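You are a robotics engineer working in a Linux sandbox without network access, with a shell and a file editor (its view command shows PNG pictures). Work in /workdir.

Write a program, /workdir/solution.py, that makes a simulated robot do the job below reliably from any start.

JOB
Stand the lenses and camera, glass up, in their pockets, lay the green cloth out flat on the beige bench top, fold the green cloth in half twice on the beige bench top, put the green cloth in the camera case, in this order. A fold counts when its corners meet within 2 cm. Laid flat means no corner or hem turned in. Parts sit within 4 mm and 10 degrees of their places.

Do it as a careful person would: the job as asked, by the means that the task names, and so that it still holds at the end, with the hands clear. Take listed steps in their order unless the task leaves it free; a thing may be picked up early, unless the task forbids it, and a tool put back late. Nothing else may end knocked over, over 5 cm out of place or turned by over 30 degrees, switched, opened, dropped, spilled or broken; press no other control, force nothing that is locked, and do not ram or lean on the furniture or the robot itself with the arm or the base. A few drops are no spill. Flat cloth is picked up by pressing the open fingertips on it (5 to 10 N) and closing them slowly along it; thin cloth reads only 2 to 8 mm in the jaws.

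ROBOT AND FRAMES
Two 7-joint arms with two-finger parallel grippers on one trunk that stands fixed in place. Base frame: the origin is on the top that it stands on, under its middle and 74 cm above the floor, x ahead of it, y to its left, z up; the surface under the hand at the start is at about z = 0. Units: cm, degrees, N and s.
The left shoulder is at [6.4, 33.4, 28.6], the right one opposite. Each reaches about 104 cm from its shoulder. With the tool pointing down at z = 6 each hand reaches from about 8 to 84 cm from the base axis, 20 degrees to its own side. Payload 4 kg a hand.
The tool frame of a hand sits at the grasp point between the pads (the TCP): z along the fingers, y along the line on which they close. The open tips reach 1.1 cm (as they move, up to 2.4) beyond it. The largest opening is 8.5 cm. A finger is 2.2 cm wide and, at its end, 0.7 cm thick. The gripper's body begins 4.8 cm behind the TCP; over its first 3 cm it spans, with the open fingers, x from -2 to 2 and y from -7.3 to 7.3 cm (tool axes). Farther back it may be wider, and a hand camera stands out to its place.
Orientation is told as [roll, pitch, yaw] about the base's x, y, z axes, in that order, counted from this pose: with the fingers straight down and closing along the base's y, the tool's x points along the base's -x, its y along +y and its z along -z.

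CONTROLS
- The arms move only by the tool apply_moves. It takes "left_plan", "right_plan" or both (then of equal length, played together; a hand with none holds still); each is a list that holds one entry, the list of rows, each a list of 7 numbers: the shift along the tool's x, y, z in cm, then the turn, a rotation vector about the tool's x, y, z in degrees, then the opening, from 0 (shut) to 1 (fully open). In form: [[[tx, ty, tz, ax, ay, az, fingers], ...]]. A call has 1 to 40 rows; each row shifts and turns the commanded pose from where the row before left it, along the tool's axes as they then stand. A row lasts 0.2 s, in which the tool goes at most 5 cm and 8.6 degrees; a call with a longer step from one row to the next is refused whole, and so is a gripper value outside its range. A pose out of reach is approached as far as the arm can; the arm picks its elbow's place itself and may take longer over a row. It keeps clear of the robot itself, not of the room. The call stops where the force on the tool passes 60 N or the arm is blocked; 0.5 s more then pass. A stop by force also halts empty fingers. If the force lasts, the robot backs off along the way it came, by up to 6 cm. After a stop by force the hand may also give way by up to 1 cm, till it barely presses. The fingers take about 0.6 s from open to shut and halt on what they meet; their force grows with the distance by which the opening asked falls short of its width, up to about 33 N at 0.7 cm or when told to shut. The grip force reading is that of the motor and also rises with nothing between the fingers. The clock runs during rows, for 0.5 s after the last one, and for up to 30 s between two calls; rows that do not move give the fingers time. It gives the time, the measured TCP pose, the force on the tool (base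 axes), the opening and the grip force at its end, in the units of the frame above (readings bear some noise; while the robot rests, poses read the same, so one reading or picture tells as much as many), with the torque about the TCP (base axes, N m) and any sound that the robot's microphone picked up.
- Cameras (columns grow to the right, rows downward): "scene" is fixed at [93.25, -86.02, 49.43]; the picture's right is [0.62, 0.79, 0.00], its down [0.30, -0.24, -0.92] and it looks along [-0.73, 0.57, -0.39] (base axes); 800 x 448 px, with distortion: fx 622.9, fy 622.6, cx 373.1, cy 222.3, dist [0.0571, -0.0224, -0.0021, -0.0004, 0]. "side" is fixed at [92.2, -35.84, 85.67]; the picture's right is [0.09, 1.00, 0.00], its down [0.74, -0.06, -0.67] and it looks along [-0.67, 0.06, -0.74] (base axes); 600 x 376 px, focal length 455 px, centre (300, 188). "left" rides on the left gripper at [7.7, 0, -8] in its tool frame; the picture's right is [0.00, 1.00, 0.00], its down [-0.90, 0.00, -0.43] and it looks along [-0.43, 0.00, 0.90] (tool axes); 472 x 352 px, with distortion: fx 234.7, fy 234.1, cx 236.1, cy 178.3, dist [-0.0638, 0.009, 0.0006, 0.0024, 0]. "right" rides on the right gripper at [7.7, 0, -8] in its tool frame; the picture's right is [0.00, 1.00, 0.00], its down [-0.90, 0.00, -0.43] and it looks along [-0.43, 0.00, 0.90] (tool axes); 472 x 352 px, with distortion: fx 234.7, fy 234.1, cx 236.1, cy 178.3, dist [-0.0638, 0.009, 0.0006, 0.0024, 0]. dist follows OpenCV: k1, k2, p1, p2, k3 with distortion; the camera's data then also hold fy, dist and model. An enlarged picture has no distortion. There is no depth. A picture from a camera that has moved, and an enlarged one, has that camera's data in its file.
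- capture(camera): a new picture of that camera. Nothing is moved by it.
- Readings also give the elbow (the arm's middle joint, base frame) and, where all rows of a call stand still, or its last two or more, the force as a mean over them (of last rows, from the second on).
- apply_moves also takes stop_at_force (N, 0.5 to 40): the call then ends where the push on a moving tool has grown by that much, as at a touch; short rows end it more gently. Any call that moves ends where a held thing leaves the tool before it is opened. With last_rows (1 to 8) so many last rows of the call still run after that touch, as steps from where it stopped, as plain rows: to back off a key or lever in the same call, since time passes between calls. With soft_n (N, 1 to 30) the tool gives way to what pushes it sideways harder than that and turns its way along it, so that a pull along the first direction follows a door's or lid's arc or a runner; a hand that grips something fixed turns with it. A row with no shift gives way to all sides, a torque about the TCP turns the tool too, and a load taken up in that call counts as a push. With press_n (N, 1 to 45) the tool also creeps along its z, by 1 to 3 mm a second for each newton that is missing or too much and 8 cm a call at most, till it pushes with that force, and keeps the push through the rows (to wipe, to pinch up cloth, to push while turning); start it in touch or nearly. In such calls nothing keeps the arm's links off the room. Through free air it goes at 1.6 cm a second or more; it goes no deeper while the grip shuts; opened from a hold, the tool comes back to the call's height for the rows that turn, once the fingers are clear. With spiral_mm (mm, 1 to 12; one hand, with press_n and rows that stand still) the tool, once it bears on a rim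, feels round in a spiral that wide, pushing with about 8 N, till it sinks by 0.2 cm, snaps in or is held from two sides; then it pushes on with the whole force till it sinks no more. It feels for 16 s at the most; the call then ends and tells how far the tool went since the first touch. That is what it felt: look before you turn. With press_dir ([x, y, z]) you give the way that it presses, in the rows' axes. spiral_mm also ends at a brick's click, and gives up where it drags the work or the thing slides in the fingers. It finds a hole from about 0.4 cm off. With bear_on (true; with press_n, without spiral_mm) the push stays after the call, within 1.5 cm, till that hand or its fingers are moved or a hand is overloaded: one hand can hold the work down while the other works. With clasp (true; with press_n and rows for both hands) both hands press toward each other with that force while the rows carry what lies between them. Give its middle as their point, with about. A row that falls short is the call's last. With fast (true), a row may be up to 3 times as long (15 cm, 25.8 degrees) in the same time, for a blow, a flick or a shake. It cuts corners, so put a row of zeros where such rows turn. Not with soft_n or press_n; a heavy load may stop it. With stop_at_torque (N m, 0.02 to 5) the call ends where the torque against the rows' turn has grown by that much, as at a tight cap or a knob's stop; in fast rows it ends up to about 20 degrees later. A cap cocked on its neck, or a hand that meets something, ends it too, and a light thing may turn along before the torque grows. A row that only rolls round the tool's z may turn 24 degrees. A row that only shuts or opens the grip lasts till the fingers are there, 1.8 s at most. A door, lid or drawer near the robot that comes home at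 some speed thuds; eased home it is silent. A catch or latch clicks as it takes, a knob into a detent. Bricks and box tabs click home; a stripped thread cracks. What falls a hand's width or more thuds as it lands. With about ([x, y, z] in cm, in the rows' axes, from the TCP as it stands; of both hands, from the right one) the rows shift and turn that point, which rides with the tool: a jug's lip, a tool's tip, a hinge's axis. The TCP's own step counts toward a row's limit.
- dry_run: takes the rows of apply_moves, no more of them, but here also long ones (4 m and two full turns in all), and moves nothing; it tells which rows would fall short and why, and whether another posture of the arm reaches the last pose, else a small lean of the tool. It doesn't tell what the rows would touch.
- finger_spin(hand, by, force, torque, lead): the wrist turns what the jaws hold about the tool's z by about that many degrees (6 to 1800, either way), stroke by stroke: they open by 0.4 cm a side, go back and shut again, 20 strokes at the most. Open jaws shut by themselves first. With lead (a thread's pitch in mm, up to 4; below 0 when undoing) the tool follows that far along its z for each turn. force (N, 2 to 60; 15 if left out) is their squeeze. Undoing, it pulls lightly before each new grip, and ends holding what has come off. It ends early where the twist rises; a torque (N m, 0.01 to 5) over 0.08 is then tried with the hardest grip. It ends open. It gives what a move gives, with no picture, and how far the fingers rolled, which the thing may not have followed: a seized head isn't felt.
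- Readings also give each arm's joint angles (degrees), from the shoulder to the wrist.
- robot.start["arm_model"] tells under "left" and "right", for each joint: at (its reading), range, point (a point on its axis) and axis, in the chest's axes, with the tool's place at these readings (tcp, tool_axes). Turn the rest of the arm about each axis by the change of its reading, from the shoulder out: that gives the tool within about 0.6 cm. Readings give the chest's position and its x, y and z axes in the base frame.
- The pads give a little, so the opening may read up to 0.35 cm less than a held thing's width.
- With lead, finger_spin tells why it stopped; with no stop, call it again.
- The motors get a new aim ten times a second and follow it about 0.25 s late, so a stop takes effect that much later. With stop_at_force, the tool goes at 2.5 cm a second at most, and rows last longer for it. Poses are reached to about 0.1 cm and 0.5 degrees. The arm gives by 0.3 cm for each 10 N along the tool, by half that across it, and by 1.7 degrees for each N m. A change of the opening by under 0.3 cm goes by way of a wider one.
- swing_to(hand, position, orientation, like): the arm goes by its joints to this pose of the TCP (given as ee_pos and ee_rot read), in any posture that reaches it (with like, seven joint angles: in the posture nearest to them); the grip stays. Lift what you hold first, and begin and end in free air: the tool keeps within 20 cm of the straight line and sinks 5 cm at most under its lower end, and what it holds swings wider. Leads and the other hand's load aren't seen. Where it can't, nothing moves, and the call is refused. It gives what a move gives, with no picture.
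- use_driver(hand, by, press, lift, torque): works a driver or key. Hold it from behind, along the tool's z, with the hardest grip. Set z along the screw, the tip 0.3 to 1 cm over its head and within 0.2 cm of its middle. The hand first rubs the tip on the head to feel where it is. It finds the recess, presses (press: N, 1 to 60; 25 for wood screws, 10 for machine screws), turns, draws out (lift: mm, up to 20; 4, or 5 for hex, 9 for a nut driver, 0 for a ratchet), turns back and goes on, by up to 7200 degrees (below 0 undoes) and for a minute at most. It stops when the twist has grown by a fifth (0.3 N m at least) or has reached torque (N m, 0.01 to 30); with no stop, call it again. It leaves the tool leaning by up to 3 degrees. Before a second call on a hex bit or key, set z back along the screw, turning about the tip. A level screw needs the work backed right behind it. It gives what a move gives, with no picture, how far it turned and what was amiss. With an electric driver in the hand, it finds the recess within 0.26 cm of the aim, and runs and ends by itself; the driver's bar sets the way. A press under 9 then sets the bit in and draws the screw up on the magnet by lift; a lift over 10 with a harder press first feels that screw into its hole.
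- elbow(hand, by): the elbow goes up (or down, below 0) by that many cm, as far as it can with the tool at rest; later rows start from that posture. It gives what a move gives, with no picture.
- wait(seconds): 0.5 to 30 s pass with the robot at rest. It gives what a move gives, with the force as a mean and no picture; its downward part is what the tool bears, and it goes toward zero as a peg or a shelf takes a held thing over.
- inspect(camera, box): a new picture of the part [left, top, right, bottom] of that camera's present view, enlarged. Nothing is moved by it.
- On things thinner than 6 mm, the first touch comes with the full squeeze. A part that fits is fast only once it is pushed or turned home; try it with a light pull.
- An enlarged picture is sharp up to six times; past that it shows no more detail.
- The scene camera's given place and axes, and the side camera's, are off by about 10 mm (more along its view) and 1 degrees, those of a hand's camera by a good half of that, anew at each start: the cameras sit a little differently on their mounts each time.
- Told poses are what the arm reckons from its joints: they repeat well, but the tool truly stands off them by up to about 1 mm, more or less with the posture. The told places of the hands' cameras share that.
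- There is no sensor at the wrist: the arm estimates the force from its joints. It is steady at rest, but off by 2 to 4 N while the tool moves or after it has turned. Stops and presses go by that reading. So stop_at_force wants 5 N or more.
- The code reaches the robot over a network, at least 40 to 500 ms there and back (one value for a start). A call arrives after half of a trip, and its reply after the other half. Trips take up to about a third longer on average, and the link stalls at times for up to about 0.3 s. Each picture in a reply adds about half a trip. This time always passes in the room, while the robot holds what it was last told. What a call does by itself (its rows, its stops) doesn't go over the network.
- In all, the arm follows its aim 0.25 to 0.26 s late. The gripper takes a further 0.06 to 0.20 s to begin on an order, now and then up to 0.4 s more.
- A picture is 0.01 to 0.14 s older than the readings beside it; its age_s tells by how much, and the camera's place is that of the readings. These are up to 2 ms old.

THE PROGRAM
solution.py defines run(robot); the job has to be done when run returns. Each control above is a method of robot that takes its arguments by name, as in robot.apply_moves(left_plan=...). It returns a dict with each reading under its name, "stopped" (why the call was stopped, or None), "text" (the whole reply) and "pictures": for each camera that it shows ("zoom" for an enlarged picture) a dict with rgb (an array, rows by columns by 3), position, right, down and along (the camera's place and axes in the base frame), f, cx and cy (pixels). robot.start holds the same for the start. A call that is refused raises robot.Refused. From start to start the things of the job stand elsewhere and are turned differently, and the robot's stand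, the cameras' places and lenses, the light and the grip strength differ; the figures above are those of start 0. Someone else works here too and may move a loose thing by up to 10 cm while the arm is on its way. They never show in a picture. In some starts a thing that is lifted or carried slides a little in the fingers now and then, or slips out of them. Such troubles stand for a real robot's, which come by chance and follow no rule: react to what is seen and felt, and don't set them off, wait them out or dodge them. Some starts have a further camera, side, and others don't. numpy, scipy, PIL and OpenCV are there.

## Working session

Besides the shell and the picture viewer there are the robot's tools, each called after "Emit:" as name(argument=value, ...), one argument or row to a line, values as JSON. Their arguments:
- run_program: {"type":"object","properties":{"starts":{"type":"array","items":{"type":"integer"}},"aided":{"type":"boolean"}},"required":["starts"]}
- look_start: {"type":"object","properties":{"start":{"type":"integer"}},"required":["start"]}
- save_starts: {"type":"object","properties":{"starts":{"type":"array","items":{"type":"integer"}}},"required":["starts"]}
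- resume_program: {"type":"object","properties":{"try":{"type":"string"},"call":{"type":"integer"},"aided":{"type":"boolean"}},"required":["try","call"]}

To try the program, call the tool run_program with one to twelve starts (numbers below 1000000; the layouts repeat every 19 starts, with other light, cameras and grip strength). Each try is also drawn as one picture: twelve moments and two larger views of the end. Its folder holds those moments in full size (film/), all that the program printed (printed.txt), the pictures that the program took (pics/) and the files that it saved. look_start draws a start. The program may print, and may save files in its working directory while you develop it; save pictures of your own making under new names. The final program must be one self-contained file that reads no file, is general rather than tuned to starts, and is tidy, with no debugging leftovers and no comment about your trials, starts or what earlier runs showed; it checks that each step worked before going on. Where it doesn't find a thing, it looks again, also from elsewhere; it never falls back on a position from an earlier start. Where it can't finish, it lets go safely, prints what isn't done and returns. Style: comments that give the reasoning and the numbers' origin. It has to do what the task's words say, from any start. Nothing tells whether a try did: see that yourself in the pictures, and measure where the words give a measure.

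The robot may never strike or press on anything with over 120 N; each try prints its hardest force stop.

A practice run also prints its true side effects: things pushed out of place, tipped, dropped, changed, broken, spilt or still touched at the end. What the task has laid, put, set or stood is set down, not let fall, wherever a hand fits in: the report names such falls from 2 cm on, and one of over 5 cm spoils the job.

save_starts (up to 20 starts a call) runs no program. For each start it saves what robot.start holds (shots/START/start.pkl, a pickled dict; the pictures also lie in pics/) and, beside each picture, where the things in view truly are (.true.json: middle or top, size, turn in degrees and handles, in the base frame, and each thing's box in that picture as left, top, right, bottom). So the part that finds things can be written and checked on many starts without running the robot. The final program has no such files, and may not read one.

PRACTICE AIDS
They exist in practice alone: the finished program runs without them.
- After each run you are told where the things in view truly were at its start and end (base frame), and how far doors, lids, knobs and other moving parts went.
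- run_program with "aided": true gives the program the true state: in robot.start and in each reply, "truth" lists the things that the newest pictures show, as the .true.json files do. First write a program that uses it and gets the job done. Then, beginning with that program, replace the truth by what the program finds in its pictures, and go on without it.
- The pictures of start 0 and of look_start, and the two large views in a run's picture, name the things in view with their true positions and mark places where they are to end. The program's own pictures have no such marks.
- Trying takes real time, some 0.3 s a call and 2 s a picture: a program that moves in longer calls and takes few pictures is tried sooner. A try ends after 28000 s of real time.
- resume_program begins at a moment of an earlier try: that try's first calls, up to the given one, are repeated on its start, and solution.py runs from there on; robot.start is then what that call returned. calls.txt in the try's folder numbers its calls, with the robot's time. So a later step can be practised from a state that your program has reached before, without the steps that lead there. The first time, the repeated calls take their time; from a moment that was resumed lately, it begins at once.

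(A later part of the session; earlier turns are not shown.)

```bash
cd /workdir; cat src/g_pinch.py
```

```text
# ---------------------------------------------------------------- holding the cloth

# The fingers come down opening cm apart on a line with the bearing way, and meet at spot. At an
# edge the outer one is lower by drop, to reach the bench beside the cloth. goal is the place and
# the bearing that these are to be carried to, if that matters.
Pinch = collections.namedtuple("Pinch", "spot way opening at_edge drop goal")
HOVER = 5.0
# What the shut fingers read: 0.00 to 0.03 cm on nothing, up to 0.21 on two layers, 0.24 to 0.32 on
# four, and about 1 if the outer layer is wedged across them, which leaves the inner one loose.
ANY_LAYERS, FOUR_LAYERS = (0.04, FULL_OPENING), (0.225, 0.45)


def edge_pinch(place, inward, bite, goal=None, drop=0.13):
    """One finger holds the cloth down, bite cm inside its edge; the other sweeps the edge up to it."""
    return Pinch(place + bite * heading(inward), inward, bite + 1.4, True, drop, goal)


def ridge_pinch(spot, across, opening, goal=None):
    """Both fingers stand on the cloth and push up a ridge between them."""
    return Pinch(spot, across, opening, False, 0.0, goal)


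def clearance(balls, others):
    return (length(balls[0][:, None] - others[0]) - balls[1][:, None] - others[1]).min()


class Fingers:
    """Pinches the cloth, carries it and lets it go."""

    def __init__(self, scene):
        self.scene, self.rig = scene, scene.rig

    def tip(self, hand):
        p, axes = self.rig.pose(hand)
        return p + tip_reach(0) * axes[:, 2]

    def holds(self, hand, widths=ANY_LAYERS):
        rig = self.rig
        return rig.opening[hand] == 0 and widths[0] < rig.width(hand) < widths[1] and rig.squeeze(hand) > 1

    def poses(self, hand, pinch, relief):
        """Costs and poses for touching down, the cheapest first. The tool may only tilt about the
        line on which it closes, so that both fingers touch."""
        way = heading(pinch.way)
        middle = pinch.spot - pinch.at_edge * pinch.opening / 2 * way
        roll = turn(heading(pinch.way - 90), np.degrees(pinch.drop / pinch.opening))
        options = []
        for flip, tilt in itertools.product((90, -90), range(-48, 49, 4)):
            axes = roll @ turn(way, tilt) @ tool_axes(pinch.way + flip)
            p = middle - axes @ (-np.clip(5 * axes[2, 0], -0.7, 0.7), 0, tip_reach(pinch.opening))
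            p[2] = self.scene.case.height(middle) - axes[2, 2] * tip_reach(pinch.opening) + 1.1 * abs(axes[2, 0])
            load = max(strain(hand, p + up * UP, axes) for up in (0, HOVER))
            later = 0
            if pinch.goal is not None and load < 2:
                goal = easy_pose(hand, at_height(pinch.goal[0], 3), turn(UP, pinch.goal[1] - pinch.way) @ axes)
                later = strain(hand, *goal)
                # A last joint that has to go the long way round would wring the cloth.
                if later < 2 and abs(posture(hand, *goal)[6] - posture(hand, p, axes)[6]) > 180:
                    later = 3
            points = posed(hand_skin(round(pinch.opening, 1)), (p, axes))
            blocked = relief.room(points, 0.4) < -0.3 or relief.cramped(points)
            cost = 300 * max(load - 0.97, 0) + 150 * max(later - 1, 0) + 2 * load + tilt ** 2 / 40 + 200 * blocked
            options.append((cost, (p, axes)))
        return sorted(options, key=lambda option: option[0])

    def plan(self, pinches):
        """The cost of these pinches, and poses for them that keep the two hands apart."""
        rig, relief = self.rig, self.scene.relief()
        options = []
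        for hand in HANDS:
            if hand in pinches:
                pinch = pinches[hand]
                follow = pinch.at_edge * pinch.opening / 2 * heading(pinch.way)
                options.append([(cost, (p, axes), arm_balls(hand, p + follow, axes, pinch.opening))
                                for cost, (p, axes) in self.poses(hand, pinch, relief)[:36]])
            else:
                options.append([(0, rig.pose(hand), arm_balls(hand, *rig.pose(hand), rig.width(hand)))])
        cost, left, right = min(((left[0] + right[0] + 20 * max(3 - clearance(left[2], right[2]), 0), left[1], right[1])
                                 for left, right in itertools.product(*options)), key=lambda pair: pair[0])
        return cost, {"left": left, "right": right}

    def take(self, outline, pinches, widths=ANY_LAYERS):
        """Pinches the cloth with each hand named, after a close look from each. A hand whose
        fingers don't read between these widths tries again."""
        rig = self.rig
        cost, poses = self.plan(pinches)
        print("take", pinches, cost, [lean_and_yaw(poses[hand][1]) for hand in pinches])
        if cost > 70 * len(pinches):
            raise Trouble("the cloth can't be reached there")
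        for hand in sorted(pinches, reverse=True):
            p, axes = poses[hand]
            self.scene.travel(hand, (p + HOVER * UP, axes), round(pinches[hand].opening, 1))
            poses[hand] = p + outline.shift_in(rig.look(hand), pinches[hand].spot), axes
        to_do = dict(pinches)
        for roll in (3, -3, 3, -3):
            self.pinch(to_do, poses)
            to_do = {hand: pinch for hand, pinch in to_do.items() if not self.holds(hand, widths)}
            if not to_do:
                return
            for hand, pinch in to_do.items():
                p, axes = poses[hand]
                if pinch.at_edge:  # deeper, and by turns harder on the bench and on the cloth
                    poses[hand] = p + 0.3 * heading(pinch.way), turn(heading(pinch.way - 90), roll) @ axes
                elif self.holds(hand):  # the ridge stands, and is made a little higher
                    poses[hand], to_do[hand] = raised(rig.pose(hand), -0.7), pinch._replace(opening=3.0)
        if not all(map(self.holds, pinches)):
            raise Trouble("the fingers get no hold of the cloth")

    def pinch(self, pinches, poses):
        """Touches down at these poses and closes the fingers along the bench; those of both hands at
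        once, since the cloth follows the first to close."""
        rig = self.rig
        rig.glide({hand: [(*raised(poses[hand], up), pinch.opening) for up in (0.7 + 1.8 * pinch.at_edge, 0.7)]
                   for hand, pinch in pinches.items()}, speed=10, rest=1)
        error = {hand: float(np.clip(rig.force(hand)[2], -2.5, 5)) for hand in pinches}  # nothing is touched yet
        down = {hand: (-poses[hand][1][2]).tolist() for hand in pinches}
        closed = {}
        for hand, pinch in pinches.items():
            rig.move({hand: [rig.pose(hand)]}, rest=5, press_n=error[hand] + 8, press_dir=down[hand])
            p, axes = rig.pose(hand)
            # The tool backs off as the closing tips advance, and at an edge it follows the outer finger.
            closed[hand] = [(p + pinch.at_edge * (pinch.opening - 1.0) / 2 * heading(pinch.way)
                             - (tip_reach(1.0) - tip_reach(pinch.opening)) * axes[:, 2], axes, 1.0)]
        rig.move(closed, speed=3, press_n=float(np.mean(list(error.values()))) + 8,
                 press_dir=unit(np.sum(list(down.values()), axis=0)).tolist())
        for hand in pinches:
            for _ in range(3):
                # Pressed hard or shut slowly, the fingers halt with a fraction of their force.
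                rig.move({hand: [(*rig.pose(hand), opening) for opening in (1.0, 1.0, 0.0)]}, rest=1,
                         press_n=error[hand] + 4, press_dir=down[hand])
                if rig.squeeze(hand) > 14 or rig.width(hand) < ANY_LAYERS[0]:
                    break
                print("regrip", rig.width(hand), rig.squeeze(hand))
        rig.move({hand: [raised(rig.pose(hand), 1.0)] for hand in pinches})
        for hand in pinches:
            print("pinch", hand, rig.width(hand), rig.squeeze(hand), self.tip(hand))

    def carry(self, ways, speed=15, **options):
        """Takes each hand named through its list of (fingertips' place, wanted axes)."""
        self.rig.glide({hand: [easy_pose(hand, np.array(tip, float), axes) for tip, axes in way]
                        for hand, way in ways.items()}, speed=speed, **options)
        if not all(map(self.holds, ways)):
            raise Trouble("the cloth has slipped out")

    def release(self, hands, onward, smooth=False):
        """Opens the fingers and goes on by onward, which tips the pinched end over and outward.
        With smooth, the trailing finger goes as far again, low enough to stroke it flat."""
        rig = self.rig
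        rig.move({hand: [(*rig.pose(hand), 4.0)] for hand in hands}, speed=10, rest=1)
        ways = {}
        for hand in hands:
            steps = ((1, -0.5), (1.4, -1), (2, -1), (2, 9)) if smooth else ((1, 0.3), (1, 9))
            ways[hand] = [easy_pose(hand, self.tip(hand) + far * onward + up * UP, rig.pose(hand)[1])
                          for far, up in steps]
            ways[hand][1:-1] = [raised(pose, 0.2 - posed(hand_skin(4.0), pose)[:, 2].min()) for pose in ways[hand][1:-1]]
        rig.move(ways, speed=12)
```

```bash
cd /workdir; cat src/h_cloth.py
```

```text
# ---------------------------------------------------------------- spreading and folding the cloth

CLOTH = 35.1  # its side, measured lying flat
NEAR_LEFT, NEAR_RIGHT, FAR_RIGHT, FAR_LEFT = range(4)
UNTIDY, FLAT, HALVED, QUARTERED, PACKED = range(5)


class Folding:
    """Lays the cloth flat, folds it twice and puts it in the case.

    All of it is done by one move: hang the cloth in front of the bench and draw it in over the
    edge. What hangs is pulled straight by its own weight, so nothing can turn under."""

    CORNER_BITE, HEM_BITE, R1, R2, T_BITE, T_DROP, SWERVE, ROUNDS, LEFT_YAW = 2.4, 2.2, 3.5, 6.5, 3.2, 0.3, -50, 14, 125

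    def __init__(self, scene):
        self.scene, self.rig, self.fingers = scene, scene.rig, Fingers(scene)
        # The work is done to the right of the board, where both arms reach.
        self.board_y = scene.case.board.to_base([0, Case.BOARD[0][1], 0])[1]
        self.left_y = min(self.board_y - 3.5, -17)
        self.middle = np.array([25, scene.case.origin[1] - 60, 0])  # where to look first
        self.edge_x = None
        self.stage = UNTIDY

    def run(self):
        """Looks at the cloth and does the step that is due, over and over."""
        troubles = 0
        for _ in range(self.ROUNDS):
            try:
                self.edge_x = self.edge_x or self.find_edge()
                outline = self.survey()
                self.stage = self.judge(outline)
                if self.stage == PACKED:
                    return
                if self.stage > UNTIDY and troubles < 2:
                    (self.halve, self.quarter, self.pack)[self.stage - FLAT](outline)
                elif self.nearly_flat(outline) and troubles < 2:
                    self.lay_again(outline)
                else:
                    self.stage, troubles = UNTIDY, 0
                    self.shake_out(outline)
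                troubles = 0
            except Trouble as trouble:
                print(f"Looking again: {trouble}.")
                troubles += 1
                self.put_down()

    def find_edge(self):
        self.make_room()
        for x, y in ((50, -20), (58, -12), (44, -26)):
            spot = np.array([x, self.left_y + y, 0])
            edge_x = front_edge(self.scene.look_at("right", spot, 44), spot[1])
            if edge_x:
                return edge_x
        raise Trouble("the bench's front edge isn't to be seen")

    def make_room(self):
        self.scene.travel("left", (np.array([40, max(self.left_y, self.middle[1]) + 32, 30]), tool_axes(150)))

    def see(self, hand, middle, distance):
        """The outline in a picture from above that is about square to the bench, or None."""
        twist = wrap(180 - easy_yaw(hand, middle)) if hand == "right" else 0
        view = self.scene.look_at(hand, middle, distance, twist=twist)
        rim = cloth_rim(view)
        return None if rim is None else Outline(view, rim, self.scene.case.height(Outline(view, rim).middle) + 0.15)

    def survey(self):
        """The whole outline, wherever on the bench the cloth is."""
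        distance = (47, 40, 30, 30)[self.stage]
        for first in [self.middle] + [np.array([35, self.board_y + y, 0]) for y in (-20, -50, 10)]:
            self.middle = first
            for _ in range(3):
                self.make_room()
                outline = self.see("right", self.middle - (1.5, 0, 0), distance)
                distance = 47
                if outline is None:
                    break
                off, self.middle = length(outline.middle - self.middle), outline.middle
                if not outline.cut_off and off < 6:
                    return outline
        raise Trouble("the cloth isn't to be seen")

    def judge(self, outline):
        """The stage that the outline shows: the next one, still the same, or else UNTIDY."""
        corners, gaps = outline.corners()
        sides = length(corners - np.roll(corners, -1, axis=0))
        on_bench = corners[:, 0].max() < self.edge_x and corners[:, 1].max() < self.board_y + 0.5
        # Its top is up to 1.5 cm over the floor, so at the wall it shows 0.6 cm beyond it.
        in_case = within(self.scene.case.to_own(outline.points), *Case.BAY, 0.6).all()
        for stage in (self.stage + 1, self.stage):
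            # Corners that miss each other by the 2 cm allowed add 1 cm across the fold and 2 cm along it.
            wanted, slack = {UNTIDY: (0, 0), FLAT: (35.3, 1.3), HALVED: ((35.5, 17.8), (1.7, 1.0)),
                             QUARTERED: (18.1, 1.5), PACKED: (18.1, 1.8)}[stage]
            if (np.all(abs(sides.reshape(2, 2) - wanted) < slack) and (in_case if stage == PACKED else on_bench)
                    and max(*gaps, outline.waviness(corners)) < (1.3 if stage == FLAT else 1.8)):
                return stage
        return UNTIDY

    def nearly_flat(self, outline):
        """Whether the far hem lies straight from corner to corner."""
        corners, gaps = outline.corners()
        return (outline.area > 0.7 * CLOTH ** 2 and gaps[[FAR_LEFT, FAR_RIGHT]].max() < 2
                and abs(length(corners[FAR_LEFT] - corners[FAR_RIGHT]) - CLOTH) < 1.7)

    def draw_in(self, axes, hang, end, stretch_to=0, swerve=0, over=0):
        """Hangs what the hands hold in front of the bench, their tools turned to these axes, and
        draws it in till the first one's fingertips are at end. With stretch_to, the hands first
        part till it is taut, that far at most. It ends turned by swerve degrees, and passes over
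        something that stands over cm high."""
        fingers = self.fingers
        tips = [fingers.tip(hand) for hand in axes]
        span = max(length(tips[-1] - tips[0]) - 0.4, 0)
        skew = wrap(bearing(tips[-1] - tips[0]) + 90) if span else 0
        x, y, _ = end
        aside = 0.08 * swerve  # so that the hand on the inside of the curve doesn't back up
        out = np.array([self.edge_x + 5, y + aside, hang + 3 + over])

        def ways(*steps):
            return {hand: [(first + k * span * heading(turned - 90), turn(UP, turned) @ axes[hand])
                           for first, turned in steps] for k, hand in enumerate(axes)}

        rise = np.array([max(tips[0][0], 40), min((tips[0][1] + y) / 2, y), min(hang + 2 + over, 22)])
        fingers.carry(ways((rise, skew), ((rise + out) / 2, skew / 2), (out, 0)), rest=2)
        if stretch_to > span:
            span = stretch_to
            self.rig.move({"right": [easy_pose("right", *ways((out, 0))["right"][0])]}, speed=2.5, stop_at_force=8)
            span = length(fingers.tip("right") - fingers.tip("left")) - 0.8
            print("stretched", span)
        self.hanging()
        last = ([((x - 1, out[1], 3.5), 0), ((x - 2, y + 0.8 * aside, 3.2), swerve / 3),
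                 ((x - 1.6, y + 0.4 * aside, 3.0), swerve / 1.5)] if swerve else
                [((x + 6, y, 3.5 + over), 0), ((x + 3, y, end[2] + 1.2), 0)])
        fingers.carry(ways((at_height(out, min(0.45 * hang, 12) + over), 0), ((self.edge_x, out[1], 5 + over), 0),
                           *last, (end, swerve)))

    def hanging(self):
        pass

    def squared(self):
        """The tools' axes as they will be once the line between the hands is turned along y."""
        skew = bearing(self.fingers.tip("right") - self.fingers.tip("left")) + 90
        return {hand: turn(UP, -skew) @ self.rig.pose(hand)[1] for hand in HANDS}

    def take_first(self, hand, outline, pinches):
        """Makes the first of these pinches that the hand can get at, a little askew if need be."""
        for wanted in pinches:
            edge = wanted.spot - wanted.at_edge * (wanted.opening - 1.4) * heading(wanted.way)
            options = [wanted._replace(spot=edge + turn(UP, off) @ (wanted.spot - edge), way=wanted.way + off)
                       for off in (0, 20, -20, 40, -40)]
            costs = [abs(pinch.way - wanted.way) / 4 + self.fingers.plan({hand: pinch})[0] for pinch in options]
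            if min(costs) < 60 and edge[0] < self.edge_x - 1:
                return self.fingers.take(outline, {hand: options[np.argmin(costs)]})
        raise Trouble("the cloth can't be got at")

    def shake_out(self, outline):
        """Gets two neighbouring corners into the hands and lays the cloth out.

        Hung from a point of its hem, its lowest point is a corner. Hung from both, its lowest point
        is a neighbour of that corner."""
        fingers = self.fingers
        tips = sorted(outline.tips(), key=lambda tip: tip.angle / 10 - length(tip.place - outline.middle)
                      - 0.3 * tip.place[0])
        if outline.area > 450:  # its tips are corners; hung from two opposite ones, the others hang together
            tips = [outline.beside(tip.place, along) for tip in tips for along in (7, -7)]
        self.take_first("right", outline, [edge_pinch(tip.place, tip.inward, 3.0) for tip in tips
                                           if tip.place[1] < self.board_y - 3]
                        + [ridge_pinch((outline.middle + tip.place) / 2, 90, 5.0) for tip in tips])

        tail, outline = self.trail()
        self.take_first("left", outline, [edge_pinch(tail.place, tail.inward, self.CORNER_BITE)])
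        self.draw_in({"left": tool_axes(180), "right": tool_axes(150)}, 32, self.corner_goal("left")[0], stretch_to=40)
        fingers.release(["right"], 2.5 * heading(180))

        self.middle = np.array([40, self.left_y - CLOTH / 2, 0])
        outline = self.see("right", self.middle + (2, -3, 0), 38)
        if outline is None:
            raise Trouble("the cloth isn't to be seen")
        apex = max(outline.tips(180), key=lambda tip: tip.place[0] - tip.angle / 20)
        print("apex", apex, length(apex.place - fingers.tip("left")))
        if apex.angle > 125 or not 26 < length(apex.place - fingers.tip("left")) < CLOTH + 1:
            raise Trouble("the lowest point wasn't the next corner")
        self.take_first("right", outline, [edge_pinch(apex.place, apex.inward, self.CORNER_BITE,
                                                      self.corner_goal("right"))])
        # Either hem of the left corner may lead to the right hand; this yaw is a quarter turn from both.
        self.draw_in({"left": tool_axes(self.LEFT_YAW), "right": tool_axes(90)}, CLOTH - 1, self.corner_goal("left")[0],
                     stretch_to=CLOTH - 3)
        self.smooth_out()

    def trail(self):
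        """Draws what the right hand holds over the bench's edge; gives its tail's tip and the outline."""
        fingers, y = self.fingers, self.left_y - 7
        start, axes = fingers.tip("right"), tool_axes(165)
        # It hangs up to 47 cm long, its corners up to 10 cm off the plumb line.
        out = self.edge_x + 11
        fingers.carry({"right": [((max(start[0], 34), start[1] + np.clip(y - start[1], -5, 5), 33), axes),
                                 ((48, y, 49), axes), ((out, y, 48), axes)]}, speed=20, rest=2)
        self.hanging()
        fingers.carry({"right": [((out, y, 18), axes), ((33, y, 16), axes)]}, speed=20)
        self.middle = np.array([40, y - 5, 0])
        for z in (19, 25, 31):
            fingers.carry({"right": [((24, y - 14, z), axes)]})
            outline = self.see("left", np.array([46, y - 3, 0]), 34)
            if outline is not None:
                tail = max(outline.tips(180), key=lambda tip: tip.place @ heading(15) - tip.angle / 20)
                print("tail", tail)
                if tail.place[0] < self.edge_x - 5:
                    return tail, outline
        raise Trouble("the cloth's tail isn't to be seen")

    def corner_goal(self, hand):
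        """Where a hand brings its corner for the cloth to lie 1.5 cm inside the bench's edge."""
        y = self.left_y - 2 - (hand == "right") * (CLOTH - 4)
        return np.array([self.edge_x - 1.5 - CLOTH + 1.6, y, 1.8]), 180

    def smooth_out(self):
        self.fingers.release(HANDS, 2.5 * heading(180), smooth=True)
        self.middle = np.array([self.edge_x - 2 - CLOTH / 2, self.left_y - CLOTH / 2, 0])

    def lay_again(self, outline):
        """Lays the cloth out by its far hem, which the last laying left straight."""
        corners, gaps = outline.corners()
        hem = corners[FAR_RIGHT] - corners[FAR_LEFT]
        # The fingers keep off a corner or side that is turned in, or they would crease it so.
        insets = 1.8 + np.maximum(1.4 * gaps - 0.7, 0) + max(CLOTH - 0.7 - length(hem), 0)
        self.fingers.take(outline, {
            hand: edge_pinch(outline.beside(corners[k] + SIDE[hand] * insets[k] * unit(hem)).place,
                             bearing(hem) - 90, self.HEM_BITE, self.corner_goal(hand))
            for hand, k in zip(HANDS, (FAR_LEFT, FAR_RIGHT))})
        self.draw_in(self.squared(), CLOTH - self.HEM_BITE,
                     (self.edge_x - 1.5 - CLOTH + self.HEM_BITE, self.left_y - insets[FAR_LEFT], 1.8))
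        self.smooth_out()

    def fold(self, outline, sides, pivot, opening, widths, end_x, swerve=0):
        """Lifts the line between the middles of these two sides, the left hand's first. Both halves
        then hang from it, corner to corner, and are laid down together.

        The cloth keeps the shear that it lies with, so the line is turned most of the way toward
        square to the sides, about the point that lies the share pivot along it."""
        ends = sides.mean(axis=1)
        line = ends[1] - ends[0]
        across = unit((sides[:, 1] - sides[:, 0]).sum(axis=0))
        ends -= 0.7 * (line @ across) * np.outer((-pivot, 1 - pivot), across)
        along = unit(ends[1] - ends[0])
        spots = ends[0] + 2.2 * along, ends[1] - 2.2 * along
        end = np.array([end_x, self.left_y - 1.5, 1.8])
        self.fingers.take(outline, {
            hand: ridge_pinch(spot, bearing(along) + 90, opening,
                              (end + length(spot - spots[0]) * heading(swerve - 90), swerve))
            for hand, spot in zip(HANDS, spots)}, widths)
        self.draw_in(self.squared(), (CLOTH - opening) / 2, end, swerve=swerve)
        self.middle = at_height(sum(map(self.fingers.tip, HANDS)) / 2 + (CLOTH / 4 - opening / 2) * heading(swerve), 0)
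        self.fingers.release(HANDS, (2 + opening / 7) * heading(180 + swerve))

    def halve(self, outline):
        sides = outline.corners()[0][[[NEAR_LEFT, FAR_LEFT], [NEAR_RIGHT, FAR_RIGHT]], :]
        self.fold(outline, sides, 0.5, self.R1, ANY_LAYERS, self.edge_x - 14, self.SWERVE)

    def quarter(self, outline):
        sides = outline.corners()[0][[[NEAR_RIGHT, NEAR_LEFT], [FAR_RIGHT, FAR_LEFT]], :]
        self.fold(outline, sides, 1.0, self.R2, FOUR_LAYERS, self.edge_x - 18)

    def pack(self, outline, bay=None, over=3):
        """Lifts the folded cloth by its last fold and draws it into the case over the rim."""
        fingers = self.fingers
        c, _ = outline.corners()
        line = c[NEAR_RIGHT] - c[NEAR_LEFT]
        if bay is None:
            bay = self.scene.case.to_base([*np.mean(Case.BAY, axis=0), Case.BAY_Z])
        goal = bay + (self.T_BITE - CLOTH / 4 - 0.6, 0, 2)
        half = length(line) / 2 - 2.1
        fingers.take(outline, {
            hand: edge_pinch(outline.beside(c[NEAR_LEFT] + line / 2 - SIDE[hand] * half * unit(line)).place,
                             bearing(line) + 90, self.T_BITE, (goal + (0, SIDE[hand] * half, 0), 0), self.T_DROP)
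            for hand in HANDS}, FOUR_LAYERS)
        half = length(fingers.tip("left") - fingers.tip("right")) / 2 - 0.2
        self.draw_in(self.squared(), CLOTH / 2 - 2, goal + (0, half, 0), over=over)
        self.middle = at_height(bay, 0)
        fingers.release(HANDS, 0)

    def put_down(self):
        """After trouble: takes an empty hand out of the way, brings what is still held over the
        work place, and lets go of it."""
        fingers, rig = self.fingers, self.rig
        tips = {hand: fingers.tip(hand) for hand in HANDS if fingers.holds(hand)}
        for hand in set(HANDS) - set(tips):
            rig.move({hand: [(*easy_pose(hand, fingers.tip(hand) + (0, SIDE[hand] * aside, 6), rig.pose(hand)[1]), 4.0)
                             for aside in (0, 10)]})
        if tips and max(tip[2] for tip in tips.values()) > 3.5:
            x, y, z = np.max(list(tips.values()), axis=0)
            aside = min(self.left_y - (4 if len(tips) == 2 else 10) - y, 0)
            rig.move({hand: [easy_pose(hand, at_height(tip + (to_x - x, aside, 0), height), rig.pose(hand)[1])
                             for to_x, height in ((x, max(z, 8)), (40, max(z, 25)), (32, 3))]
                      for hand, tip in tips.items()}, speed=15)
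        if tips:
            fingers.release(tips, 2.5 * heading(180))
```

```bash
cd /workdir; cat src/a_rig.py
```

```text
import collections
import functools
import itertools

import cv2
import numpy as np
from scipy import ndimage
from scipy.spatial.transform import Rotation

HANDS = ("left", "right")
SIDE = {"left": 1.0, "right": -1.0}
OTHER = {"left": "right", "right": "left"}
UP = np.array([0.0, 0.0, 1.0])
DOWN = np.diag([-1.0, 1.0, -1.0])  # the tool's axes at roll = pitch = yaw = 0


class Trouble(Exception):
    """A step did not work; whoever catches it looks again and retries."""


# ---------------------------------------------------------------- geometry

def unit(v):
    v = np.asarray(v, float)
    return v / np.maximum(np.linalg.norm(v, axis=-1, keepdims=True), 1e-9)


def length(v):
    return np.linalg.norm(v, axis=-1)


def at_height(p, z):
    return np.array([p[0], p[1], z], float)


def heading(degrees):
    return np.array([np.cos(np.radians(degrees)), np.sin(np.radians(degrees)), 0.0])


def bearing(v):
    return float(np.degrees(np.arctan2(v[1], v[0])))


def wrap(degrees):
    return (degrees + 180.0) % 360.0 - 180.0


def turn(axis, degrees):
    return cv2.Rodrigues(unit(axis) * np.radians(degrees))[0]


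def turn_between(a, b):
    """Rotation vector (degrees, in a's axes) that takes the axes a to the axes b."""
    return Rotation.from_matrix(a.T @ b).as_rotvec(degrees=True)


def tool_axes(yaw, lean=0.0, toward=0.0):
    """Fingers down at that yaw, then leant so that they point toward a bearing."""
    return turn(heading(toward - 90), lean) @ turn(UP, yaw) @ DOWN


def lean_and_yaw(axes):
    """Undoes tool_axes: the lean as a rotation vector, and the yaw, in degrees."""
    lean = unit(np.cross(-UP, axes[:, 2])) * np.degrees(np.arccos(np.clip(-axes[2, 2], -1, 1)))
    return lean, bearing(-(turn(lean, -length(lean)) @ axes)[:, 0])


# ---------------------------------------------------------------- the arms

# From arm_model: shoulder to elbow, elbow to wrist, wrist to TCP.
UPPER_ARM, FOREARM, WRIST = 42.1, 31.4, 30.95


def shoulder(hand):
    return np.array([6.0, 33.0 * SIDE[hand], 28.6])


def posture(hand, p, axes):
    """Joint angles for a tool pose with the elbow straight up, or None if out of reach."""
    d = p - WRIST * axes[:, 2] - shoulder(hand)
    cos_elbow = (d @ d - UPPER_ARM ** 2 - FOREARM ** 2) / (2 * UPPER_ARM * FOREARM)
    if abs(cos_elbow) > 1:
        return None
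    elbow = np.arccos(cos_elbow)
    swing = np.arctan2(d[1], d[0])
    lift = np.arctan2(np.hypot(d[0], d[1]), d[2]) - np.arctan2(
        FOREARM * np.sin(elbow), UPPER_ARM + FOREARM * cos_elbow)
    ca, sa, cb, sb = np.cos(swing), np.sin(swing), np.cos(lift + elbow), np.sin(lift + elbow)
    m = np.array([[ca * cb, sa * cb, -sb], [-sa, ca, 0], [ca * sb, sa * sb, cb]]) @ axes
    s = SIDE[hand]
    return np.degrees([-s * swing, lift, 0.0, elbow, s * np.arctan2(m[1, 2], m[0, 2]),
                       np.arccos(np.clip(m[2, 2], -1, 1)), s * np.arctan2(-m[2, 1], m[2, 0])])


def easy_yaw(hand, p):
    """The yaw that leaves the last joint in the middle of its range."""
    return bearing(np.asarray(p, float) - shoulder(hand)) + 180.0


def strain(hand, p, axes, bent_back=False):
    """Under 1 the pose is comfortable. Beyond, a joint nears its end, and the arm answers
    that by throwing its elbow out, as far as the walls behind and beside the bench. The wrist is
    bent_back if the tool got there by tipping outward in the arm's own plane."""
    q = posture(hand, p, axes)
    if q is None:
        return 9.0
    if bent_back:
        q[4:] = 0, 61, 0  # as good as mid-range
    # Two arms' radii and the camera on the wrist want 19 cm from the other arm's column.
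    gap = min(length((at - shoulder(OTHER[hand]))[:2]) for at in (p - WRIST * axes[:, 2],
                                                                  p - WRIST / 2 * axes[:, 2]))
    return max(abs(q[0]) / 95, (45 - q[1]) / 50, abs(q[3] - 80) / 58, abs(q[4]) / 110,
               abs(q[5] - 61) / 49, abs(q[6]) / 122, 1 + (19 - gap) / 20)


def between(hand, start, end, shares):
    """Poses on the straight way between two, turning the way round the last joint allows."""
    leans, yaws = [], []
    for p, axes in (start[:2], end[:2]):
        lean, yaw = lean_and_yaw(axes)
        middle = easy_yaw(hand, p - WRIST * axes[:, 2])
        leans.append(lean)
        yaws.append(middle + wrap(yaw - middle))
    poses = []
    for share in shares:
        lean = leans[0] + share * (leans[1] - leans[0])
        yaw = yaws[0] + share * (yaws[1] - yaws[0])
        poses.append((start[0] + share * (end[0] - start[0]),
                      turn(lean, length(lean)) @ turn(UP, yaw) @ DOWN))
    return poses


def tip_reach(opening):
    """How far the tips stand beyond the TCP: they swing on 5.7 cm links, from 1.1 to 2.4 cm."""
    return np.sqrt(5.7 ** 2 - (opening / 2 - 0.55) ** 2) - 3.27


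def easy_pose(hand, tip, wanted):
    """The pose with the shut fingertips at tip, leant from the wanted axes as little as
    comfortable reach allows."""
    outward = bearing(tip - shoulder(hand))
    best = None
    for lean in np.arange(-45, 56, 2.5):
        axes = turn(heading(outward - 90), lean) @ wanted
        p = tip - tip_reach(0) * axes[:, 2]
        cost = max(strain(hand, p, axes), 0.92) + abs(lean) / 400
        if best is None or cost < best[0]:
            best = cost, p, axes
    return best[1:]


@functools.lru_cache(None)
def hand_skin(opening):
    """Points on the pads, the fingers' backs and the balls of hand_balls, in the tool's axes."""
    middles, radii = hand_balls(np.zeros(3), np.eye(3), opening)
    spokes = unit(np.array(list(np.ndindex(3, 3, 3))) - 1)
    fingers = [(x * wide, s * (opening / 2 + out), tip_reach(opening) - back - more)
               for wide, out, back in ((1.1, 0, 0), (1.1, 0.75, 0), (0.8, 1.5, 0.8))
               for x in (-1, 0, 1) for s in (-1, 1) for more in (0, 1.5, 3)]
    return np.vstack([fingers, *(middles[:, None] + radii[:, None, None] * spokes)])


def hand_balls(p, axes, opening):
    """Middles and radii of balls that cover the hand behind its pads: links, knuckles, camera,
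    the two boxes on the wrist, the body and the wrist joint."""
    balls = np.array([ball for s in (-1, 1) for ball in (
        (0, s * (opening / 2 + 1.3), tip_reach(opening) - 5.4, 1.9), (0, s * 5.2, -7.0, 2.1),
        (6.5, s * 3.0, -15.0, 2.3))] + [
        (8.2, 0, -9.3, 2.3), (-4.8, 0, -11.0, 2.2), (0, 0, -10.0, 4.0), (0, 0, -16.0, 4.3),
        (0, 0, -23.0, 4.5), (0, 0, -WRIST, 6.0)])
    return p + balls[:, :3] @ axes.T, balls[:, 3]


def arm_balls(hand, p, axes, opening):
    """hand_balls and more of them along the arm. The robot keeps its links' axes 11 cm apart."""
    middles, radii = hand_balls(p, axes, opening)
    q = posture(hand, p, axes)
    if q is None:
        return middles, radii
    elbow = shoulder(hand) + UPPER_ARM * turn(heading(90 - SIDE[hand] * q[0]), q[1]) @ UP
    links = np.vstack([np.linspace(shoulder(hand), elbow, 10), np.linspace(elbow, middles[-1], 7)])
    return np.vstack([middles, links]), np.r_[radii, np.full(len(links), 5.5)]


# ---------------------------------------------------------------- pictures

# A hand camera's place, and its right, down and along as columns, in the tool's axes.
CAMERA_PLACE = np.array([7.7, 0.0, -8.0])
CAMERA_AXES = turn([0, 1, 0], -25.45) @ turn(UP, 90)


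class View:
    """A hand camera's picture. mount is that camera's error (shift in cm, turn in degrees, both
    in its own axes); all its views share the array, so calibrating corrects the older ones too."""

    def __init__(self, picture, mount, tool, opening):
        self.tool, self.opening = tool, opening
        self.rgb = np.ascontiguousarray(picture["rgb"])
        # For ratios of brightness; the 12 drowns the grain in the dark.
        self.smooth = cv2.GaussianBlur(self.rgb.astype(np.float32), (0, 0), 0.7) + 12
        self.mount = mount
        # Counted from the told pose of the tool, so that its error cancels when the tool goes there.
        self.told_eye = tool[0] + tool[1] @ CAMERA_PLACE
        self.told_axes = tool[1] @ CAMERA_AXES
        self.focal = np.array([picture["f"], picture.get("fy", picture["f"])], float)
        self.centre = np.array([picture["cx"], picture["cy"]]) - 0.5  # to count from a pixel's middle
        self.dist = np.array(picture.get("dist", np.zeros(5)), float)
        self.size = np.array(self.rgb.shape[1::-1])

    @property
    def eye(self):
        return self.told_eye + self.told_axes @ self.mount[:3]

    @property
    def axes(self):
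        return self.told_axes @ turn(self.mount[3:], length(self.mount[3:]))

    def pixels(self, points):
        local = (np.asarray(points, float) - self.eye) @ self.axes
        xy = local[..., :2] / np.maximum(local[..., 2:], 1e-3)
        if self.dist.any():
            k1, k2, p1, p2, _ = self.dist
            x, y = xy[..., 0], xy[..., 1]
            r = np.minimum(x * x + y * y, 2.5)  # the polynomial folds back outside the picture
            gain = 1 + k1 * r + k2 * r * r
            xy = np.stack([x * gain + 2 * p1 * x * y + p2 * (r + 2 * x * x),
                           y * gain + 2 * p2 * x * y + p1 * (r + 2 * y * y)], axis=-1)
        return xy * self.focal + self.centre

    def rays(self, pixels):
        xy = (np.asarray(pixels, float).reshape(-1, 1, 2) - self.centre) / self.focal
        xy = cv2.undistortPoints(xy, np.eye(3), self.dist).reshape(-1, 2)
        return unit(np.c_[xy, np.ones(len(xy))] @ self.axes.T)

    def on_plane(self, pixels, z):
        rays = self.rays(pixels)
        return self.eye + rays * ((z - self.eye[2]) / rays[:, 2:])

    def inside(self, pixels):
        return np.all((pixels >= 0) & (pixels <= self.size - 1), axis=-1)

    def bench_colour(self):
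        """The colour of the pale things in the picture, mostly bench; it tells the colour cast."""
        total = self.smooth.sum(axis=2)
        pale = (np.ptp(self.smooth, axis=2) < 0.085 * total) & (total > np.percentile(total, 60))
        return np.median(self.smooth[pale], axis=0) if pale.sum() > 500 else np.full(3, total.mean() / 2.5)

    def cover(self, bodies):
        """A mask of the pixels that these convex bodies, each given by points, cover."""
        mask = np.zeros(self.rgb.shape[:2], np.uint8)
        for points in bodies:
            hull = cv2.convexHull(np.clip(self.pixels(points), -2e4, 2e4).round().astype(np.int32))
            cv2.fillConvexPoly(mask, hull, 1)
        return mask

    def fingers(self):
        """A mask of the hand's own pads and links, with 0.1 cm to spare."""
        p, axes = self.tool
        gap, tip = self.opening / 2, tip_reach(self.opening) - 0.28  # as the pads show in pictures
        return self.cover(p + box_points(middle, half) @ axes.T for s in (-1, 1) for middle, half in (
            ((0, s * (gap + 0.4), tip - 1.9), (1.2, 0.5, 2.0)),
            ((0, s * (gap + 1.1), tip - 2.6), (0.9, 0.6, 2.2)),
            ((0, s * (gap + 1.6), tip - 6.2), (2.0, 1.8, 2.4))))

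    def pad_outline(self):
        """Points and tangents on the three edges of each pad that stand against the background."""
        p, axes = self.tool
        gap, tip = self.opening / 2, tip_reach(self.opening) - 0.28
        edges = np.array([[(1.1, gap + 0.55, tip), (1.1, gap + 0.15, tip)],
                          [(0.55, gap - 0.04, tip), (-0.65, gap - 0.04, tip)],
                          [(-1.1, gap + 0.03, tip - 0.9), (-1.1, gap + 0.03, tip - 3.0)]])
        points = [np.linspace(a, b, 10) for s in (-1, 1) for a, b in edges * (1, s, 1)]
        tangents = [-s * unit(b - a) for s in (-1, 1) for a, b in edges * (1, s, 1)]
        return p + np.vstack(points) @ axes.T, np.repeat(tangents, 10, axis=0) @ axes.T


# ---------------------------------------------------------------- the robot

FULL_OPENING = 8.5
ROW_SECONDS = 0.2


class Rig:
    """Moves in the base frame and pictures, on top of the robot's own calls."""

    def __init__(self, robot):
        self.robot = robot
        self.state = dict(robot.start)
        self.opening = {hand: min(self.width(hand), FULL_OPENING) for hand in HANDS}
        self.mount = {hand: np.zeros(6) for hand in HANDS}
        self.first_view = {hand: View(robot.start["pictures"][hand], self.mount[hand],
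                                      self.pose(hand), self.width(hand)) for hand in HANDS}

    def call(self, name, **arguments):
        try:
            reply = getattr(self.robot, name)(**arguments)
        except self.robot.Refused as refusal:
            raise Trouble(f"{name} was refused: {refusal}") from None
        self.state.update(reply)
        return reply

    def pose(self, hand):
        told = Rotation.from_euler("xyz", self.state[hand + "_ee_rot"], degrees=True)
        return np.array(self.state[hand + "_ee_pos"], float), told.as_matrix() @ DOWN

    def width(self, hand):
        return float(self.state[hand + "_width"])

    def squeeze(self, hand):
        return float(self.state[hand + "_gripper_force"])

    def force(self, hand):
        return np.array(self.state[hand + "_force"], float)

    def move(self, paths, speed=20.0, rest=0, **options):
        """Takes each hand named in paths through its list of (position, axes) or (position, axes,
        opening in cm), the hands in step, at up to speed cm/s. Tells why it stopped, or None."""
        now = {hand: (*self.pose(hand), self.opening[hand]) for hand in paths}
        rows = {hand: [] for hand in paths}
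        for goals in zip(*paths.values()):
            goals = {hand: (*goal, now[hand][2])[:3] for hand, goal in zip(paths, goals)}
            count = 1
            for hand, goal in goals.items():
                way = between(hand, now[hand], goal, np.linspace(0, 1, 5))
                degrees = 4 * max(length(turn_between(a[1], b[1])) for a, b in zip(way, way[1:]))
                count = max(count, degrees / 8.0,  # a row may turn 8.6 degrees
                            length(goal[0] - now[hand][0]) / (speed * ROW_SECONDS),
                            abs(goal[2] - now[hand][2]) / (speed * ROW_SECONDS))
            count = int(np.ceil(count))
            shares = np.arange(1, count + 1) / count
            for hand, goal in goals.items():
                p, axes, opening = now[hand]
                for share, (next_p, next_axes) in zip(shares, between(hand, now[hand], goal, shares)):
                    fingers = np.clip((opening + share * (goal[2] - opening)) / FULL_OPENING, 0, 1)
                    row = [*(axes.T @ (next_p - p)), *turn_between(axes, next_axes), fingers]
                    rows[hand].append([float(value) for value in row])
                    p, axes = next_p, next_axes
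                now[hand] = goal
        for hand in paths:
            rows[hand] += [[0.0] * 6 + rows[hand][-1][6:]] * rest
            self.opening[hand] = now[hand][2]
        for first in range(0, len(rows[hand]), 40):
            plans = {hand + "_plan": [rows[hand][first:first + 40]] for hand in paths}
            stopped = self.call("apply_moves", **plans, **options)["stopped"]
            if stopped:
                return stopped
        return None

    def glide(self, paths, **options):
        """A move on which nothing should be met or lost."""
        stopped = self.move(paths, **options)
        if stopped:
            raise Trouble(stopped)
        for hand, path in paths.items():  # the robot holds an arm back from the other without a word
            p, axes = self.pose(hand)
            if length(p - path[-1][0]) > 1.0 or length(turn_between(axes, path[-1][1])) > 5:
                raise Trouble(f"the {hand} hand fell short of its aim")

    def swing(self, hand, p, axes):
        angles = Rotation.from_matrix(axes @ DOWN).as_euler("xyz", degrees=True)
        self.call("swing_to", hand=hand, position=p.tolist(), orientation=angles.tolist(),
                  like=posture(hand, p, axes).tolist())

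    def raise_elbow(self, hand):
        """Rows let the elbow drift sideways, toward the walls; this puts it back on top."""
        q = posture(hand, *self.pose(hand))
        if q is not None:
            top = shoulder(hand)[2] + UPPER_ARM * np.cos(np.radians(q[1]))
            sag = top - self.state[hand + "_elbow"][2]
            if sag > 1.0:
                self.call("elbow", hand=hand, by=float(sag + 1.0))

    def look(self, hand, points=None):
        """A picture from that hand: the whole, or enlarged on these points."""
        p, axes = self.pose(hand)
        if points is None:
            picture = self.call("capture", camera=hand)["pictures"][hand]
        else:
            # The camera rides on the tool, so its first picture tells where a point of the
            # tool's frame shows.
            first = self.first_view[hand]
            pixels = first.pixels((np.asarray(points) - p) @ axes @ first.tool[1].T + first.tool[0])
            half = np.clip((np.ptp(pixels, axis=0) / first.size).max(), 1 / 6, 1) * first.size / 2
            middle = np.clip((pixels.min(axis=0) + pixels.max(axis=0)) / 2, half, first.size - half)
            box = [int(round(v)) for v in (*(middle - half), *(middle + half))]
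            picture = self.call("inspect", camera=hand, box=box)["pictures"]["zoom"]
        return View(picture, self.mount[hand], (p, axes), self.width(hand))


def viewpoint(hand, target, distance, slant=0.0, toward=0.0, twist=0.0):
    """A comfortable tool pose whose camera sees target from that distance, as nearly as may be
    along a line slanted toward a bearing and with the last joint twisted that far."""
    best = None
    wanted = tool_axes(0, slant, toward)[:, 2]
    outward = heading(bearing(target - shoulder(hand)))
    for give in np.linspace(-0.9, 0.9, 13):
        sight = unit(wanted + give * outward)
        for less in (1.0, 0.7, 0.4, 0.0):
            axes = tool_axes(easy_yaw(hand, target - (distance + 20) * sight) + less * twist,
                             np.degrees(np.arccos(-sight[2])), bearing(sight))
            # The part of the picture above the fingers has its middle 18 degrees off the tool's z.
            axes = axes @ turn([0, 1, 0], 18)
            p = target - distance * sight - axes @ CAMERA_PLACE
            cost = 20 * max(strain(hand, p, axes) - 0.95, 0) + abs(give) + 0.5 * (1 - less)
            if best is None or cost < best[0]:
                best = cost, p, axes
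    return best[1:]


def box_points(middle, half):
    signs = np.array([[x, y, z] for x in (-1, 1) for y in (-1, 1) for z in (-1, 1)])
    return np.asarray(middle) + signs * half
```

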